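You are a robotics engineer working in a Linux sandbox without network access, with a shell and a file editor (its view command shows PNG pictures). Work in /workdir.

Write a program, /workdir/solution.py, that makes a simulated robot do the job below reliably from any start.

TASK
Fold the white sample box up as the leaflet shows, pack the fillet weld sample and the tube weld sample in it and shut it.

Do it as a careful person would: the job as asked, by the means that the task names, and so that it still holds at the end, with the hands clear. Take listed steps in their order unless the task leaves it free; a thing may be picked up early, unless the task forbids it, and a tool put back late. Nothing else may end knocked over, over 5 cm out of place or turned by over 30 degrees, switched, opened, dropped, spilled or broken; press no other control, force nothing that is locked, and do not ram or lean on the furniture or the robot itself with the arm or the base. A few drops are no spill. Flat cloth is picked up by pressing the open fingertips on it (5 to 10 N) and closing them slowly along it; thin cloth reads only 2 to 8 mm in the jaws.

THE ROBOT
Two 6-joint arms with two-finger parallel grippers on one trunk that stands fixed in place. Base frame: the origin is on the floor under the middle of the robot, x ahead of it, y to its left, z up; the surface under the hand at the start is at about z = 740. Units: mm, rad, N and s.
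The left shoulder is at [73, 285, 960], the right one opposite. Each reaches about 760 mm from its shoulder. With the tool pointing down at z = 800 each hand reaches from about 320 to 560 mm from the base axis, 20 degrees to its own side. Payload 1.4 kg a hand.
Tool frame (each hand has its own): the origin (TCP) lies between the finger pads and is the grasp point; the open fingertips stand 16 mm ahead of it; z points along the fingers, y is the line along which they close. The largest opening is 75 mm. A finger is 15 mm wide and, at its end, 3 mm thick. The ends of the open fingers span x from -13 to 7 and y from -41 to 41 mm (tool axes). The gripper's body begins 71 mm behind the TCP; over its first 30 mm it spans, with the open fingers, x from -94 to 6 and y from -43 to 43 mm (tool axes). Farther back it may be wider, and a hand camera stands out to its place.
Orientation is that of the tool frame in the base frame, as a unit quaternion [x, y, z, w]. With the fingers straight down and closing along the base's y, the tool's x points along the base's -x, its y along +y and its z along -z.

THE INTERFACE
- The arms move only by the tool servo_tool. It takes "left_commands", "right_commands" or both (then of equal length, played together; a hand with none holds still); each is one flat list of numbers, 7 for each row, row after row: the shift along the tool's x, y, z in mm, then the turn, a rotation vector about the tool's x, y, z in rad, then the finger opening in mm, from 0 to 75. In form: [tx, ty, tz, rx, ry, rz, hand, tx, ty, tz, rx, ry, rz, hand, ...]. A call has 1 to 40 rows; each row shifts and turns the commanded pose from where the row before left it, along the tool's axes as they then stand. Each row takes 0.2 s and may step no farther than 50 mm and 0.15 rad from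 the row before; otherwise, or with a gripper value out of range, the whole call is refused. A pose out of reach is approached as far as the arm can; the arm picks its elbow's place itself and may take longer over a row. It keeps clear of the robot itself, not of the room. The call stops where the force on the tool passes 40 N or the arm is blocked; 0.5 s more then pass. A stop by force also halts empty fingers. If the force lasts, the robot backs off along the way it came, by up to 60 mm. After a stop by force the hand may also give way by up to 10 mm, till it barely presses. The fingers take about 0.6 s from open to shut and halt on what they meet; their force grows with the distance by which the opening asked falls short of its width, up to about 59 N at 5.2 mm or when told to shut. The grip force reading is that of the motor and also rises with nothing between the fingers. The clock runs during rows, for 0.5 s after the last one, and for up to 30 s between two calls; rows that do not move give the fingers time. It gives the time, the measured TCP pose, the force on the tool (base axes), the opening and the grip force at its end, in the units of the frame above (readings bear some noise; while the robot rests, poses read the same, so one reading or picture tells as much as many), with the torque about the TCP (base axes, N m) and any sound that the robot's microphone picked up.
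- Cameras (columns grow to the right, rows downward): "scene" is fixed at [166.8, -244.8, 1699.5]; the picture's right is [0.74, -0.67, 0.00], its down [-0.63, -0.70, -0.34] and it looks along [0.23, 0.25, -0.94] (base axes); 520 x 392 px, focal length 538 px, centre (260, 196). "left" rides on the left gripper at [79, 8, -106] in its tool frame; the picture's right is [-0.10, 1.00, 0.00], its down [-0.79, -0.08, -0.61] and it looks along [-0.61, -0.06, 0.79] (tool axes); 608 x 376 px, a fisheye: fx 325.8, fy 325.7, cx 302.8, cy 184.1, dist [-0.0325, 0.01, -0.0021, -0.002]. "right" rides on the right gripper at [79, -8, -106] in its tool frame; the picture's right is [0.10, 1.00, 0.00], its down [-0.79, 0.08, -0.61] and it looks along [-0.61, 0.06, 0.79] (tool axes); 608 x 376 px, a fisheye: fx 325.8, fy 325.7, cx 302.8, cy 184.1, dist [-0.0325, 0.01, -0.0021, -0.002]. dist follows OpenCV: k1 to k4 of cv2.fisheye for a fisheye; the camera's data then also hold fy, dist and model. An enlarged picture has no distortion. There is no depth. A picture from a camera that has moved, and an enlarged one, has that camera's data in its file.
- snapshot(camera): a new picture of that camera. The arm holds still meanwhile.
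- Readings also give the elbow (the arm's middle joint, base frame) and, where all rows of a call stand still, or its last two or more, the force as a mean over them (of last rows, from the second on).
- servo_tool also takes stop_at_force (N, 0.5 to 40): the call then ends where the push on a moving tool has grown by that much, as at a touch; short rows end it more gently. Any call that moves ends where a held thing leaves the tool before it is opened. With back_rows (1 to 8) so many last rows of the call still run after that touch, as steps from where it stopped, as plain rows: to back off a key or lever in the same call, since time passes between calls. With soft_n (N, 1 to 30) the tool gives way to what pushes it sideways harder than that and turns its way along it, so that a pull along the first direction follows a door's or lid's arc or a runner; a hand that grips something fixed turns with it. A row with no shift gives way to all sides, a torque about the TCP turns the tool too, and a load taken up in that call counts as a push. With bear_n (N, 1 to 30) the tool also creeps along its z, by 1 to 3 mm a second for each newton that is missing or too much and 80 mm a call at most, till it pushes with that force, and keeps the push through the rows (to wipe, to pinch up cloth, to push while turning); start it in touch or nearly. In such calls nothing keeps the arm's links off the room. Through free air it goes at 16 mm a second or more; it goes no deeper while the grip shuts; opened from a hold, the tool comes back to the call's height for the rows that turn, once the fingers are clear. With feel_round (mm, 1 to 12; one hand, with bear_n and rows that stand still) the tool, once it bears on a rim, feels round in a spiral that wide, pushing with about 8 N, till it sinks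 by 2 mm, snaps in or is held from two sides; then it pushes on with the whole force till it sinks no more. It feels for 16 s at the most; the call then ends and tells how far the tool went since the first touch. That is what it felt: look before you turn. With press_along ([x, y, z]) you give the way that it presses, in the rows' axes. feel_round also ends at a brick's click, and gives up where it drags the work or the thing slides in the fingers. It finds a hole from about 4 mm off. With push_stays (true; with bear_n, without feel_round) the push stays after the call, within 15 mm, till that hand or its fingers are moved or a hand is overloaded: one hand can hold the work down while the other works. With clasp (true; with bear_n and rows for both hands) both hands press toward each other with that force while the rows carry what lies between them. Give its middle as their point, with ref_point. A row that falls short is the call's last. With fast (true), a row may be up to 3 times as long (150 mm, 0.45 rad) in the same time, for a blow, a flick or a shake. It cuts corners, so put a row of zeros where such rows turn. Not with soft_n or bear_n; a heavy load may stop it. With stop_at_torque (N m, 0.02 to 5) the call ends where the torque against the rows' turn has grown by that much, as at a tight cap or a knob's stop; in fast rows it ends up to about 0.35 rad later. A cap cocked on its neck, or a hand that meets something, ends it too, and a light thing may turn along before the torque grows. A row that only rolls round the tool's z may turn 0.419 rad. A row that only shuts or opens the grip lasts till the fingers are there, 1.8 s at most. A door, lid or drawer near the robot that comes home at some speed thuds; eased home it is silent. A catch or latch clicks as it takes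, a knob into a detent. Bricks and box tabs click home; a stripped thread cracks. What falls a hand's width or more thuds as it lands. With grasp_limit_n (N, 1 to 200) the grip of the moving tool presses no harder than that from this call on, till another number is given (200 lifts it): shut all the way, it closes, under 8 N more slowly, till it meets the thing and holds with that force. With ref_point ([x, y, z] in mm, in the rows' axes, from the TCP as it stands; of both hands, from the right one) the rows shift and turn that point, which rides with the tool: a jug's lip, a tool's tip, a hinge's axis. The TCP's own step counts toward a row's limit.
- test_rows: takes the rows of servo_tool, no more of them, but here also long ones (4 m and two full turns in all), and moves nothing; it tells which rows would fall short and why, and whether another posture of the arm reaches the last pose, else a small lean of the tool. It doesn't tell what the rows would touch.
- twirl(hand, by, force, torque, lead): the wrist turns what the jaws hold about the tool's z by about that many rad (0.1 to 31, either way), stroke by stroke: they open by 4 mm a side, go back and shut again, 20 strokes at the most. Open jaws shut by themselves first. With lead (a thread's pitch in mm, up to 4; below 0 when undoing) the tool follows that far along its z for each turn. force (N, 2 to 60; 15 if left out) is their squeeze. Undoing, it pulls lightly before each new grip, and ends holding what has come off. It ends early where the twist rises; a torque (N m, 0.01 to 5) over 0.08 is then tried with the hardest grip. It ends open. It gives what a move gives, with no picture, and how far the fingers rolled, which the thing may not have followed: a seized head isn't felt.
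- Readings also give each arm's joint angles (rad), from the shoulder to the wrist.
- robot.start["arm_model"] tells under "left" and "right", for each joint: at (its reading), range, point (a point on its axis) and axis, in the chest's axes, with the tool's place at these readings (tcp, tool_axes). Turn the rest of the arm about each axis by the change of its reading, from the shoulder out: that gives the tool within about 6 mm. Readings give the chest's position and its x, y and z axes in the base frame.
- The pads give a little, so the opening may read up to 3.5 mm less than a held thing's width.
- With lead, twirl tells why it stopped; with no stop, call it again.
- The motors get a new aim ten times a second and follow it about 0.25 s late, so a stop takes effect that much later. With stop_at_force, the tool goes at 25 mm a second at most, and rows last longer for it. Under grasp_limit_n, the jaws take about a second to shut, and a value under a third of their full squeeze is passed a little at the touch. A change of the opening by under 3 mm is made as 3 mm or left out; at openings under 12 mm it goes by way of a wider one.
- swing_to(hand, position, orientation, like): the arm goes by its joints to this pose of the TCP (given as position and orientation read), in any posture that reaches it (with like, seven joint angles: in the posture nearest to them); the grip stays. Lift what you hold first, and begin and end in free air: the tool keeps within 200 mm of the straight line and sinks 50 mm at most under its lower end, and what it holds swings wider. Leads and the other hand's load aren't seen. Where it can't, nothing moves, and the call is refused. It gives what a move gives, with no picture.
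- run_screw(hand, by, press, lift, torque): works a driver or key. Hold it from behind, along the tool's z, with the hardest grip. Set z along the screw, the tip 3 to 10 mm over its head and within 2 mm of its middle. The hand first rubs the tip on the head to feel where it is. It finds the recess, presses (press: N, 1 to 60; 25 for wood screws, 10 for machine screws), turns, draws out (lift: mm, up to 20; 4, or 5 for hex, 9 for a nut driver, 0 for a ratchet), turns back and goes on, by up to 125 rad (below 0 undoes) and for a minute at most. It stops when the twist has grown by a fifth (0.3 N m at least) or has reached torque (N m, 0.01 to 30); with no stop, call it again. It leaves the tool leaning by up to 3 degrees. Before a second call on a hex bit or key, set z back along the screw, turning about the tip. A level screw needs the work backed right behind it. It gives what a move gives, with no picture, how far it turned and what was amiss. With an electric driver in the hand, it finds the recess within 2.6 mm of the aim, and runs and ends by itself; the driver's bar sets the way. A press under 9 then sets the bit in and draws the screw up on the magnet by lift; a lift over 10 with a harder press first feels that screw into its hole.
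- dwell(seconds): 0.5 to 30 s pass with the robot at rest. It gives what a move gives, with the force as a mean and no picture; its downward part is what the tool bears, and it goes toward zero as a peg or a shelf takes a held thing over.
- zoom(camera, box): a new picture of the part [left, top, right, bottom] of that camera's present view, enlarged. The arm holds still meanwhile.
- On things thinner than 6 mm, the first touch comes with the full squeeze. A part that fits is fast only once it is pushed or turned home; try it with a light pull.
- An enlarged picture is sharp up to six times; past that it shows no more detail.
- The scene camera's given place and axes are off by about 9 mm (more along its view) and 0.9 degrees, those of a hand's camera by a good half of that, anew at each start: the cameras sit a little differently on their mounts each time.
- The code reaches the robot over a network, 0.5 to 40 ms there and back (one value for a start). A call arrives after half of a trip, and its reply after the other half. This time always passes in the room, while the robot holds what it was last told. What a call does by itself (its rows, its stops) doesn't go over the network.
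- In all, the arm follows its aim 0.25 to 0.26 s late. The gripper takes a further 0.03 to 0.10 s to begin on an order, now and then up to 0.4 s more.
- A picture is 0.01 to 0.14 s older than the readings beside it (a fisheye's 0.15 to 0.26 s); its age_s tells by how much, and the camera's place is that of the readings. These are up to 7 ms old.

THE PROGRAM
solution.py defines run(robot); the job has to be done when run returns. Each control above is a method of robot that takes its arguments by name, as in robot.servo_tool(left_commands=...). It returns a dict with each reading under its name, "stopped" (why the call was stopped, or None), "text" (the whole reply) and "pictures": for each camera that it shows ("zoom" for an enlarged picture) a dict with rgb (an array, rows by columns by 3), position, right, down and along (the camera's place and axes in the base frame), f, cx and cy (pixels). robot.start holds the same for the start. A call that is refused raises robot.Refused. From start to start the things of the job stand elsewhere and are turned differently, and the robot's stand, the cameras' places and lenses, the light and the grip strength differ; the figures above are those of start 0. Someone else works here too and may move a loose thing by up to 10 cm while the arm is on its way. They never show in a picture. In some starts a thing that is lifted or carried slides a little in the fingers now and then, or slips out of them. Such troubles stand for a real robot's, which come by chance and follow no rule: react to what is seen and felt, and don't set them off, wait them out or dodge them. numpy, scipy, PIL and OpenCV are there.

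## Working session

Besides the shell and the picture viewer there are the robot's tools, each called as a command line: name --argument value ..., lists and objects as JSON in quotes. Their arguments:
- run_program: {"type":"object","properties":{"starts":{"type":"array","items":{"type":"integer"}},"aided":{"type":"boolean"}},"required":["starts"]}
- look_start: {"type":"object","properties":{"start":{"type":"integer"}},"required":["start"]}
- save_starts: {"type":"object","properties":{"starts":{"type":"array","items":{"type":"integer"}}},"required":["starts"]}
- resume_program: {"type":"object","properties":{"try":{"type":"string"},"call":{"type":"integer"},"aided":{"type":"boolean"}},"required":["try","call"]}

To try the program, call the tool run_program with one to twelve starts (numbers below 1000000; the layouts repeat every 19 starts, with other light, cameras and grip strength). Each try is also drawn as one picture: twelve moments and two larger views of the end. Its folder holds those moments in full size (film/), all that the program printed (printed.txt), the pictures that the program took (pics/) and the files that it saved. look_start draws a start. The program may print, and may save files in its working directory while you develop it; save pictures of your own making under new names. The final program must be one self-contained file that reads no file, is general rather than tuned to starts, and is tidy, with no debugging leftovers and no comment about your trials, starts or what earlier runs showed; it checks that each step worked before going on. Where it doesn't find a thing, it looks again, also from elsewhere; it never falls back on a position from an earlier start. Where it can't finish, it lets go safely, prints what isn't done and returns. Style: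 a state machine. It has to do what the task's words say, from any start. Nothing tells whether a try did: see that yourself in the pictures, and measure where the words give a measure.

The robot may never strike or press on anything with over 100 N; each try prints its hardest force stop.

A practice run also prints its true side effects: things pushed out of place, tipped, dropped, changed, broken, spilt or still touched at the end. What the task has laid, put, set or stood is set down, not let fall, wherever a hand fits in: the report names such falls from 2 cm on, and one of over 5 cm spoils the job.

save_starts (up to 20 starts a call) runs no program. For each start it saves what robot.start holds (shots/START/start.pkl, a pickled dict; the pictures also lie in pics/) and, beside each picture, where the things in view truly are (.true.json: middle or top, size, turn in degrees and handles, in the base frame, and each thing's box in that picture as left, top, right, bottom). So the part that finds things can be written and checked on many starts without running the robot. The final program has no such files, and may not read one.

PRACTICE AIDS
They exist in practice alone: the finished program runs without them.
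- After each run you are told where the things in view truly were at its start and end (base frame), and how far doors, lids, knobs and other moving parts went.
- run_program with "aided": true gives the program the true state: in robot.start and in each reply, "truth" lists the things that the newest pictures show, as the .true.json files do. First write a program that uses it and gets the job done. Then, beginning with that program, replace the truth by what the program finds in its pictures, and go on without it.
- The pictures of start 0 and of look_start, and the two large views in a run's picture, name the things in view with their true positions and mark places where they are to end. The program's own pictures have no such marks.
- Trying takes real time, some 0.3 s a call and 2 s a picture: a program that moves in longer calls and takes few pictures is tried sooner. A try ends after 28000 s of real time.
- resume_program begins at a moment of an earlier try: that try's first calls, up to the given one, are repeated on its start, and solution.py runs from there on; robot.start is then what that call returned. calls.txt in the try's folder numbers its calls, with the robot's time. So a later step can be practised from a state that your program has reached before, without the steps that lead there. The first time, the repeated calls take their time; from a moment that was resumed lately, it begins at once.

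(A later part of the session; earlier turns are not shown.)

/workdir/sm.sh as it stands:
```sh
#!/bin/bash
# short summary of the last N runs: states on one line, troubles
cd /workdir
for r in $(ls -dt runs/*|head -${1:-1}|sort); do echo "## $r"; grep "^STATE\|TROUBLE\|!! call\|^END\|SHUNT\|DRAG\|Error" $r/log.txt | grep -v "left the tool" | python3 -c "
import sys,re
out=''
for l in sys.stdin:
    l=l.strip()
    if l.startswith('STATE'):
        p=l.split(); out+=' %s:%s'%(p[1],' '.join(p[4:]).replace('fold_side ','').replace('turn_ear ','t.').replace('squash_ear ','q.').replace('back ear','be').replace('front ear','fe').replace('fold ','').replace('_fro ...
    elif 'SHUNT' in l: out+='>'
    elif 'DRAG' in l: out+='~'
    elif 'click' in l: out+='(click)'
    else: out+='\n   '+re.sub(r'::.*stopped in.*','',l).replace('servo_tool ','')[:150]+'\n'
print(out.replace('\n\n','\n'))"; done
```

```bash
cd /workdir; ./sm.sh 10 | uniq | cut -c1-620; python3 t63.py 116
```

```text
## runs/116_start38
 0:survey 35:side+ 64:side+ 80:side-> 129:t.be+ 146:q.be+ 158:t.be-> 185:q.be- 197:t.fe+ 214:q.fe+ 226:t.fe-> 251:q.fe- 264:front 296:nudge side+> 320:nudge side-> 344:roll>(click) 393:pack 424:pack 448:wing+> 483:wing-> 525:flap 558:raise 582:shut 608:check
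   END t1210 cpu245 None S-=91 be-=90 fe+=90 F=90 T=78 I=102 L=93 w-=90 fl=87

## runs/116_start45
 0:survey 35:side+ 67:side+ 84:side-> 132:side- 152:t.be+> 179:q.be+ 191:t.be-> 218:q.be- 230:t.fe+ 247:q.fe+ 259:t.fe-> 282:q.fe- 298:front 326:nudge side+ 342:nudge side- 356:roll(click) 407:pack 432:pack 458:wing+> 498:wing-> 539:flap 574:raise 598:shut 636:check
   END t1193 cpu200 None S+=90 S-=91 be-=92 F=90 T=83 I=96 B=88 L=94 w+=90 w-=90 fl=86

## runs/116_start46
 0:survey 35:side+~~
   !! call 60 None :: right hand out of reach, approached as far as the arm can: row 6 (row 6: the arm would meet the robot's body; short by 11.0 mm and 
~
   !! call 106 stopped in row 7 (right hand): the arm was blocked (hand on something outside); the commanded pose is now the measured one 
   TROUBLE 106 the left hand was stopped at its work: stopped in row 7 (right hand): the arm was blocked (hand on something outside); the commanded pose 
 120:side+ 146:side-> 193:side- 220:t.be+> 247:q.be+ 259:t.be-> 286:q.be- 298:t.fe+ 315:q.fe+ 329:t.fe-> 354:q.fe- 366:front 397:nudge side+ 413:nudge side- 429:roll>(click) 473:pack 506:pack 532:wing+> 569:wing+ 581:wing->
   !! call 618 stopped in row 3 (right hand): the arm was blocked (hand on something outside); the commanded pose is now the measured one 
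   TROUBLE 618 the right hand was stopped at its work: stopped in row 3 (right hand): the arm was blocked (hand on something outside); the commanded pose
 626:wing- 655:flap 689:raise 715:shut 745:check
   END t1375 cpu246 None S+=91 S-=90 be-=90 fe-=90 F=90 T=84 I=96 B=88 L=94 w-=91 fl=86

## runs/116_start47
 0:survey 35:side+~~~ 93:side->
   !! call 143 None :: the left forearm leant on something, up to 22 N
 144:t.be+> 173:q.be+ 185:t.be- 192:q.be- 207:q.be+ 219:t.fe+ 236:q.fe+ 248:t.fe- 265:q.fe- 277:front 308:nudge side+ 324:nudge side- 340:roll>(click) 379:pack 407:pack 431:wing+>
   !! call 444 None :: right hand out of reach, approached as far as the arm can: row 7 (row 7: the arm would meet the robot's body; short by 11.0 mm and
   !! call 456 None :: right hand out of reach, approached as far as the arm can: row 7 (row 7: the arm would meet the robot's body; short by 8.0 mm and 
>>>>
   !! call 476 stopped in row 6 (right hand): the force on the tool passed its limit at 46 N (the readings are from after the stop); the commanded pose i
   TROUBLE 476 the right hand was stopped at its work: stopped in row 6 (right hand): the force on the tool passed its limit at 46 N (the readings are fr
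 478:wing+>> 522:wing->> 590:flap 623:raise 648:shut 689:check
   END t1563 cpu498 None S+=90 S-=90 be-=90 fe-=90 F=90 T=84 I=95 B=88 L=94 w-=90 fl=86

## runs/116_start48
 0:survey 35:side+~ 78:side-> 126:side- 144:t.be+> 171:q.be+ 183:t.be-> 210:q.be- 222:t.fe+> 247:q.fe+ 259:t.fe-> 282:q.fe- 304:front 336:front 358:front> 400:nudge side+> 424:roll(click) 467:pack 498:pack 519:wing+> 558:wing+ 571:wing+ 585:wing+>
   !! call 603 stopped in row 8 (left hand): the force on the tool passed its limit at 45 N (the readings are from after the stop); the commanded pose is
 616:wing+ 630:wing-> 674:flap 708:raise 734:shut 772:check
   END t1406 cpu229 None S+=89 S-=90 be-=90 F=90 T=82 I=97 B=88 L=91 w+=91 w-=91 fl=89

## runs/116_start49
 0:survey 35:side+~~ 90:side-> 141:t.be+> 168:q.be+ 180:t.be- 190:q.be+ 210:q.be- 222:t.fe+> 247:q.fe+ 259:t.fe- 266:q.fe- 282:front 311:nudge side+ 327:nudge side- 343:roll(click) 375:pack 409:pack 435:wing+> 475:wing-> 525:flap 558:raise 584:shut 613:check
   END t1224 cpu271 None S+=90 S-=90 be-=90 fe-=90 F=90 T=84 I=95 B=88 L=93 w-=90 fl=87

## runs/116_start50
 0:survey 35:side+ 68:side-> 117:t.be+> 140:q.be+ 152:t.be- 162:q.be+ 183:q.be- 195:t.fe+ 212:q.fe+ 224:t.fe-> 249:q.fe- 262:front 295:nudge side+ 309:nudge side-> 331:roll(click) 363:pack 397:pack 400:pack 415:pack 432:wing+ 461:wing-> 503:flap 538:raise 563:shut 591:check
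   END t1117 cpu195 None S+=90 S-=90 be+=92 be-=90 F=90 T=82 I=97 B=88 L=94 w+=91 w-=90 fl=86

## runs/116_start51
 0:survey 35:side+~~ 88:side+ 116:side->> 189:t.be+> 216:q.be+ 228:t.be-> 255:q.be- 267:t.fe+> 292:q.fe+ 304:t.fe-> 329:q.fe- 342:front 375:nudge side+ 391:nudge side-> 415:roll>(click) 455:pack 489:pack 511:wing+> 550:wing->
   !! call 588 stopped in row 2 (right hand): the arm was blocked (hand on something outside); the commanded pose is now the measured one 
   TROUBLE 588 the right hand was stopped at its work: stopped in row 2 (right hand): the arm was blocked (hand on something outside); the commanded pose
 596:wing- 624:flap 656:raise 681:shut 713:check
   END t1436 cpu295 None S+=91 S-=91 be-=90 F=90 T=85 I=95 B=88 L=94 w+=90 w-=90

## runs/116_start52
 0:survey 35:side+~ 82:side-> 133:t.be+ 150:q.be+ 170:q.be+>
   TROUBLE 172 the right hand cannot reach
 174:q.be+> 203:t.be-> 230:q.be- 255:q.be- 267:t.fe+> 294:q.fe+ 314:t.fe- 331:q.fe- 351:front> 389:nudge side+ 405:roll>(click) 446:pack 480:pack 497:wing+> 531:wing->>
   !! call 572 stopped in row 3 (right hand): the arm was blocked (hand on something outside); the commanded pose is now the measured one 
   TROUBLE 572 the right hand was stopped at its work: stopped in row 3 (right hand): the arm was blocked (hand on something outside); the commanded pose
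 580:wing-
   !! call 602 stopped in row 3 (right hand): the arm was blocked (hand on something outside); the commanded pose is now the measured one 
   TROUBLE 602 the right hand was stopped at its work: stopped in row 3 (right hand): the arm was blocked (hand on something outside); the commanded pose
 610:wing->> 657:flap
   !! call 680 stopped in row 3 (left hand): the arm was blocked (hand on something outside); the commanded pose is now the measured one 
   TROUBLE 680 the left hand was stopped at its work: stopped in row 3 (left hand): the arm was blocked (hand on something outside); the commanded pose i
 688:flap 719:raise> 750:shut> 793:check
   END t1483 cpu241 None S+=89 S-=89 be-=92 fe-=90 F=90 T=80 I=99 B=88 L=91 w+=90 w-=90 fl=88

## runs/116_start53
 0:survey 35:side+~~ 88:side+ 111:side-> 156:side- 192:t.be+> 219:q.be+ 232:t.be-> 259:q.be- 271:t.fe+ 288:q.fe+ 300:t.fe- 307:q.fe- 329:front 362:nudge side+ 378:nudge side-> 399:roll(click) 433:pack 442:pack 470:pack 489:pack 508:pack 524:pack 543:pack 562:pack 581:pack 599:pack
   END t1099 cpu176 pack failed S+=91 S-=89 be+=97 be-=93 fe-=90 F=90 T=82 I=98 box=363,185,741,-13,0

*38 35 side+ z[ -2 0 -10] x[ 2 10 0] hold [-35 0] z[ 0 5 -8] |  [0 0 0] S+=12 30,0 | rise 3 [ 2 -1 4] S+=55  top [-4 1 1] 1 S+=160  => S+=85   
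*45 35 side+ z[ -2 0 -10] x[ -2 -10 0] hold [-35 -30] z[ 3 0 -10] |  [-1 1 2] S+=13 -6,0 | rise 3 [2 1 4] S+=54 -5,0  top [-5 2 3] 1 S+=151  => S+=82   
*45 84 side- l z[ 2 0 -10] x[ 2 -10 0] hold [ 35 -60] z[ -3 2 -10] |  [-1 1 -1] S-=8 -30,0 | rise 3 [-3 4 3] S-=51 -31,0  top [1 5 0] 1 S-=159  => S-=84   
*46 35 side+ z[ -2 0 -10] x[ -2 -10 0] hold [-35 -60] z[ 0 3 -10] margin 7 |  [0 0 0] S+=10 F=1 B=-2 -18,1 | rise 4 [1 1 4] S+=55 -17,1 TROUBLE => S+=44 F=0 B=-0  
*46 146 side- l z[ 2 0 -10] x[ 2 -10 0] hold [ 35 -60] z[ 3 2 -10] |  [0 2 0] S-=11 | rise 3 [-3 1 3] S-=53 -44,0  top [3 4 1] 1 S-=160  => S-=85   
*46 532 wing+ l z[ -2 0 -10] x[ -2 -10 0] hold [-40 185] z[ 3 -2 -10] |  [ 0 1 -2] w+=11 1,0 | rise 4 [1 1 4] w+=57  top [28 1 2] w+=125 => w+=66 
*46 581 wing- r z[ 2 0 -10] x[ -2 -10 0] hold [ 40 280] z[ -3 -2 -10] | TROUBLE => w-=4  
*47 431 wing+  | TROUBLE => 
*48 78 side- l z[ 2 0 -10] x[ 2 -10 0] hold [ 5 -60] z[ 0 3 -10] |  [0 1 0] S-=12 -14,0 | rise 3 [-3 0 3] S-=54 -14,0  top [1 2 1] 1 S-=160  => S-=85   
*48 304 front r z[ 0 2 -10] x[-10 2 0] hold [ 0 10] z[ 3 0 -10] |  [ 1 -1 -1] F=2 T=2 I=2 -29,0 | rise 3 [ 2 5 -5] T=-1 I=-1  top [ 1 10 3]  =>  
*48 336 front r z[ 0 2 -10] x[-10 2 0] hold [ 0 10] z[ 3 0 -10] |  [ 1 -1 -2] T=2 I=2 | rise 3 [ 1 5 -4] T=-1 I=-1  top [ 2 11 3]  =>  
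*48 519 wing+ l z[ -2 0 -10] x[ -2 -10 0] hold [-40 215] z[ 3 -2 -10] |  [ 0 -1 -3] w+=10 1,0 | rise 4 [ 2 -1 4] w+=54  top [75 -2 5] w+=30 => w+=31 
*48 558 wing+ l z[-2 -3 -9] x[ 1 -9 3] hold [-40 215] z[ 3 -2 -10] |  top [-13 7 -6] 1,0 =>  
*48 571 wing+ l z[-2 -3 -9] x[-1 9 -3] hold [-40 215] z[ 3 -2 -10] |  top [34 -4 -9] w+=85 => w+=46 
*48 585 wing+ r z[-2 3 -9] x[-1 -9 -3] hold [-40 280] z[ 2 -3 -10] |  top [-24 -13 -6] -8,0 =>  
*51 35 side+ z[ -2 0 -10] x[ -2 -10 0] hold [ -5 -60] z[ 0 3 -10] |  [0 0 1] S+=13 -36,0 | rise 4 [-1 1 6] S+=59  top [-2 0 1] 1 S+=160  => S+=85   
*51 550 wing- r z[ 2 0 -10] x[ -2 -10 0] hold [ 40 280] z[ -3 -2 -10] | TROUBLE => w-=7  
*52 531 wing- r z[ 2 0 -10] x[ -2 -10 0] hold [ 40 280] z[ 0 -5 -8] | TROUBLE =>  
*52 580 wing- r z[ 2 0 -10] x[ -2 -10 0] hold [ 40 280] z[ 0 -5 -8] | TROUBLE =>  
*52 657 flap l z[ 0 -2 -10] x[-10 2 0] hold [ 0 195] z[ 0 5 -8] | TROUBLE =>  
*53 35 side+ z[ -2 0 -10] x[ -2 -10 0] hold [-35 -60] z[ 0 3 -10] |  [0 1 0] S+=13 -24,0 | rise 4 [-2 5 4] S+=57 -22,0  top [-5 2 1] 1 S+=159 -22,0 => S+=84   
*53 111 side- l z[ 2 0 -10] x[ 2 -10 0] hold [ 35 -60] z[ -3 2 -10] |  [ 0 1 -1] S-=10 | rise 3 [-3 3 2] S-=52 -30,0  top [2 3 2] 1 S-=160  => S-=85   
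{'side+': [15, 5], 'side-': [14, 4], 'front': [12, 2], 'wing+': [15, 6], 'wing-': [13, 4], 'flap': [10, 1], 'raise_lid': [9, 0]}
```

```bash
cd /workdir; sed -n '/STATE 433/,/STATE 524/p' runs/116_start53/log.txt | cut -c1-170; cat src/i_pack.py
```

```text
STATE 433 t819 cpu142 pack
  look 439 l FAIL err [ 1 -4 -1] T+4 I-4 
  look   spot  fil/tub [ -5 -19] 4 fil/fil [-4 -5] -0 | loose 2
  look 442 l 0.71/123 err [ -1 -14   0] T+4 I-4 
  look   spot  fil/fil [ 8 -5] -0 | loose 2
STATE 442 t841 cpu145 pack
  look 447 r 0.54/42 err [ -2 -15   0] T+4 I-4 
  look   spot  tub/tub [-2 -4] 1 fil/fil [-1 -1] -0 | loose 2
  look 458 r 0.89/197 err [ 0 -8 -1] T+4 I-4 
  look 461 r 0.89/172 err [ 0 -7 -1] T+4 I-4 
  look   spot  tub/tub [  4 -16] -0 | loose 1
  look 464 r 0.80/199 err [ 0 -6 -1] T+4 I-4 
  look   spot  tub/tub [ 0 -6] -5 fil/tub [ 29 -27] -6 | loose 2
  look 467 r 0.70/142 err [ 0 -6 -1] T+4 I-4 
  look 470 r 0.77/177 err [-1 -6 -1] T+4 I-4 
STATE 470 t882 cpu150 pack
  look 473 r FAIL err [-1 -6 -1] T+4 I-4 
  look   spot  tub/tub [  5 -10] -0 | loose 1
  look 486 r FAIL err [-1 -6 -1] T+4 I-4 
  look   spot  tub/tub [ 5 -6] 0 | loose 1
  look 489 r 0.72/84 err [ -3 -21  -1] T+4 I-4 
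  look   spot  tub/tub [-3 -9] 0 | loose 1
STATE 489 t911 cpu153 pack
  look 492 r FAIL err [ -3 -21  -1] T+4 I-4 
  look   spot  tub/tub [ 1 -7] -2 | loose 1
  look 505 r FAIL err [ -3 -21  -1] T+4 I-4 
  look   spot  tub/tub [ 3 -6] -2 | loose 1
  look 508 r 0.72/84 err [ -4 -22  -1] T+4 I-4 
  look   spot  tub/tub [ -8 -10] -2 | loose 1
STATE 508 t937 cpu156 pack
  look 511 r FAIL err [ -4 -22  -1] T+4 I-4 
  look   spot  tub/tub [ 1 -7] -2 | loose 1
  look 521 r FAIL err [ -4 -22  -1] T+4 I-4 
  look   spot  tub/tub [ 2 -6] -2 | loose 1
  look 524 r 0.75/85 err [ -3 -22  -1] T+4 I-4 
  look   spot  tub/tub [-8 -9] -2 | loose 1
STATE 524 t961 cpu159 pack


# Places (x, y, turn) in the box; the first two go together, and so do the last two.
BERTHS = [(0, -32, 0), (0, 40, 0), (-34, 8, 90), (34, 8, 90)]
STOWAGE = np.array([(-64, -62, 0), (64, 76, 60)])
CARRY_HEIGHT, SIGHT_HEIGHT, PICK_OPENING = 95.0, 85.0, 50.0


def grip(kind, finger, slant, lean=0.0, skew=0.0):
    """The tool's pose in a sample's frame, with the fingers' lowest corner just clear of what is under them."""
    R = about(UP, skew) @ about(LENGTHWISE, lean) @ about(CROSSWISE, slant) @ aim(-UP, finger * CROSSWISE)
    T = finger_at(np.zeros(3), R)
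    ends = np.vstack([(FINGER_END + [0, kind.thickness / 2 + 6, 0]) * [1, s, 1] for s in (1, -1)])
    return pose(p=(kind.clearance - apply(T, ends)[:, 2].min()) * UP) @ T


def about_end(kind, tilt, lean):
    """A sample tipped along and across its length, resting on its lowest edge."""
    rise = kind.size[:2] / 2 @ np.abs(np.sin(np.radians([tilt, lean])))
    return pose(about(CROSSWISE, tilt) @ about(LENGTHWISE, lean), rise * UP)


class Carry:
    """A way to pack a sample: the hand, its grip in the sample's frame, its pose in the box frame, and where the sample then lies."""

    def __init__(self, hand, pick, place, berth):
        self.hand, self.pick, self.place, self.berth = hand, pick, place, berth


def plan_carry(crew, thing):
    """The easiest way to take a sample to a free berth; None if there is none."""
    world, card, kind = crew.world, crew.card(), thing.kind
    others = [other.moved(world.box) for other in world.packed] + [other for other in world.loose if other is not thing]
    others = np.vstack([world.table.obstacles] + [other.points() for other in others])
    berths = [Sample(kind, on_table(x, y, turn + flip, CARD)) for x, y, turn in BERTHS for flip in (0, 180)]
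    berths = [b for b in berths if np.linalg.norm(b.moved(world.box).points()[:, None, :2] - others[:, :2], axis=-1).min(initial=99) > 14]
    grips = list(itertools.product((1, -1), range(-40, 41, 10)))
    turns = list(itertools.product((0, 12, -12, 24, -24), (0, 14, -14, 28, -28)))
    picks = np.array([[grip(kind, *one, *turn) for turn in turns] for one in grips])
    pick_cost = np.array([[(slant / 20) ** 2 + (lean / 8) ** 2 + (skew / 10) ** 2 for lean, skew in turns] for _, slant in grips])
    ends = list(itertools.product(berths, (0, 10, -10), (0, 10, -10)))
    sets = np.array([[berth.T @ about_end(kind, tilt, lean) @ grip(kind, *one) for berth, tilt, lean in ends] for one in grips])
    set_cost = np.array([(tilt / 5) ** 2 + (lean / 5) ** 2 for _, tilt, lean in ends])

    def room(hand, T, opening, height):
        flat = T.reshape(-1, 4, 4)
        stops = [Poses(world, hand, hovering(flat, h), wide, NO_PUSH) for h, wide in ((0, kind.thickness), (0, opening), (height, opening))]
        gaps = [np.minimum.reduce([p.room, p.gap_to(card, 6), p.gap_to(others, 8)]) for p in stops]
        return np.minimum.reduce(gaps).reshape(T.shape[:2])

    best = (np.inf, None)
    for hand in HANDS if berths else ():
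        taking = pick_cost + tightness(room(hand, thing.T @ picks, PICK_OPENING, SIGHT_HEIGHT))
        if np.isfinite(taking).any():
            setting = set_cost + tightness(room(hand, world.box @ sets, kind.thickness + 14, CARRY_HEIGHT))
            total = taking.min(1) + setting.min(1)
            g = total.argmin()
            if total[g] < best[0]:
                k = setting[g].argmin()
                best = (total[g], Carry(hand, picks[g, taking[g].argmin()], sets[g, k], ends[k][0].T))
    return best[1]


def packing_place(crew, thing):
    """A place to which the box can be slid and at which a hand can pack a sample; None if there is none."""
    world, home = crew.world, crew.world.belief.x[BOX].copy()
    cost = world.slide_cost(PLACES) + (remoteness(PLACES, home) + remoteness(PLACES, [*BETWEEN_ARMS, 0])) / 40
    tried = np.array([home])
    for place in PLACES[np.argsort(cost)[:np.isfinite(cost).sum()]]:
        if len(tried) < 12 and remoteness(tried, place).min() > 60:
            tried, world.belief.x[BOX] = np.vstack([tried, place]), place
            plan, world.belief.x[BOX] = plan_carry(crew, thing), home
            if plan:
                return place
    return None


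def sight(crew, hand, thing):
    """The sample as a hand's camera now finds it, turned the same way round; None if it is nowhere near."""
    for _ in crew.looks(hand, thing.T[:3, 3]):
        found = [new for new in crew.world.spot(hand) if new.distance(thing) < 130 and new.score > 0.7]
        if found:
            new = min(found, key=thing.distance)
            new.T = new.T @ on_table(0, 0, 180 * (new.T[:3, 0] @ thing.T[:3, 0] < 0))
            return new
    return None


def seek(crew, hand, place):
    """Looks round a place till a sample shows that is still to be packed."""
    for _ in crew.looks(hand, place):
        if any(new in crew.world.loose and new.score > 0.7 for new in crew.world.spot(hand)):
            return


def crowding(thing):
    """The shift that takes a sample, given in the box frame, out of the way of the lid's wings and flap."""
    points = thing.points()
    return np.maximum(STOWAGE[0] - points.min(0), 0) + np.minimum(STOWAGE[1] - points.max(0), 0)


def slide_job(thing):
    """Shut fingertips press on a sample in the box and drag it away from the walls."""
    strokes, top, shift = [], apply(thing.T, thing.kind.size * UP), crowding(thing)
    shift, heading = shift + 10 * np.sign(shift), unit(shift)
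    for hand, (R, cost) in itertools.product(HANDS, zip(HOLD_TURNS[HOLD_COSTS < 3], HOLD_COSTS)):
        def way(place, down=0.0, along=0.0, pace=5.0):
            return Way(finger_at(place, R), 0.0, along * heading - down * UP, pace)

        ways = [way(top + 70 * UP), way(top + 8 * UP, pace=14), way(top, 7), way(top, 7, 3), way(top + shift, 7, 4), way(top + shift, 7, 4)]
        strokes.append(Stroke(hand, cost, ways + [way(top + shift), way(top + shift + 70 * UP, pace=14)]))
    return Job(strokes, pressing([(x, y, 0.0) for x in (-35, 0, 35) for y in (130, 180)]), ['back'])


def carry(crew, thing, plan):
    """Grips a sample and sets it down in the box; True if it was still held when it got there."""
    world, rig, hand, wide, T = crew.world, crew.rig, plan.hand, PICK_OPENING, thing.T @ plan.pick

    def go(*ways, **options):
        return rig.move(hand, *[Way(world.reading_for(hand, w.T), w.opening, w.push, w.pace) for w in ways], **options)

    def holding():
        return 1.0 < rig.width[hand] < 42

    def set_down(T):
        go(Way(hovering(T, 10), 0.0, UP, 14), Way(T, 0.0, -2 * UP, 3), rest=2)
        held, loose = holding(), rig.width[hand] + 15
        go(Way(T, loose, pace=4), Way(T, loose), Way(hovering(T, CARRY_HEIGHT), loose, pace=14))
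        return held

    go(Way(hovering(T, 22), wide, pace=16))
    rig.settle(hand)
    for T in (T, hovering(T, 4)):  # A wide grip is one on the fillet weld's thin plate instead of its web.
        rig.move(hand, Way(rig.goal[hand], wide, pace=8))
        go(Way(T, wide, pace=6))
        go(Way(T, 0.0, pace=6), rest=4)
        if rig.width[hand] < 32:
            break
    if not holding():
        go(Way(T, wide, pace=8), Way(hovering(T, SIGHT_HEIGHT), wide, pace=16))
        return False
    go(Way(hovering(T, 10), 0.0, UP, 6), Way(hovering(T, SIGHT_HEIGHT), 0.0, UP, 16))
    if not holding():
        return False
    with contextlib.suppress(Trouble):
        for _ in range(3):
            if crew.approach(hand, hovering(plan.place, CARRY_HEIGHT), 0.0):
                return holding() and set_down(world.box @ plan.place)
    if holding():
        crew.travel(hand, hovering(T, SIGHT_HEIGHT), 0.0)
        set_down(T)
    return False
```

```bash
cd /workdir && for s in "46 581" "51 550" "52 531" "52 657"; do set -- $s; sed -n "/STATE $2 /,/TROUBLE/p" runs/116_start$1/log.txt | grep -v "spot" | tail -6 | cut -c1-120; done; grep -h "touch" runs/116_*/log.txt | awk '{print $2}' | sort -n | awk '{a[NR]=$1} END {for(i=1;i<=NR;i+=int(NR/12)) printf "%s ", a[i]; print a[NR]}'
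```

```text
  look 602 r 0.95/102 err [-6  0 -1] 
 job 603 r z[  2   0 -10] x[ -2 -10   0] hold [ 40 280] z[ -3  -2 -10] 
   touch 4.3 off [-11   0   1]
   crept [-2  0  2]
   !! call 618 servo_tool stopped in row 3 (right hand): the arm was blocked (hand on something outside); the commanded 
 TROUBLE 618 the right hand was stopped at its work: stopped in row 3 (right hand): the arm was blocked (hand on somethi
  look 571 r 0.97/95 err [ 1 -1  0] 
 job 572 r z[  2   0 -10] x[ -2 -10   0] hold [ 40 280] z[ -3  -2 -10] 
   touch 3.4 off [-12  -4   1]
   crept [-2 -3  3]
   !! call 588 servo_tool stopped in row 2 (right hand): the arm was blocked (hand on something outside); the commanded 
 TROUBLE 588 the right hand was stopped at its work: stopped in row 2 (right hand): the arm was blocked (hand on somethi
  look 560 r 0.98/84 err [-5  4  1] T+5 I-5 
 job 561 r z[  2   0 -10] x[ -2 -10   0] hold [ 40 280] z[ 0 -5 -8] 
   touch 3.8 off [-9  0  1]
   crept [0 3 2]
   !! call 572 servo_tool stopped in row 3 (right hand): the arm was blocked (hand on something outside); the commanded 
 TROUBLE 572 the right hand was stopped at its work: stopped in row 3 (right hand): the arm was blocked (hand on somethi
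  look 670 l 0.90/162 err [-7  3  0] T+4 I-5 
 job 671 l z[  0  -2 -10] x[-10   2   0] hold [  0 195] z[ 0  5 -8] 
   touch 3.1 off [ 0 12  1]
   crept [2 0 3]
   !! call 680 servo_tool stopped in row 3 (left hand): the arm was blocked (hand on something outside); the commanded p
 TROUBLE 680 the left hand was stopped at its work: stopped in row 3 (left hand): the arm was blocked (hand on something
0.6 2.0 2.9 3.2 3.5 3.6 3.8 3.9 4.0 4.2 4.4 4.6 6.2 6.2
```

```bash
cd /workdir && wc -l src/*.py
```

```text
   130 src/a_base.py
   199 src/b_rig.py
    88 src/c_model.py
   235 src/d_fit.py
   177 src/dev.py
   127 src/e_table.py
   391 src/e_world.py
   128 src/f_plan.py
   616 src/g_crew.py
   302 src/h_strokes.py
   152 src/i_pack.py
   107 src/j_steps.py
   246 src/k_task.py
     9 src/l_run.py
  2907 total
```

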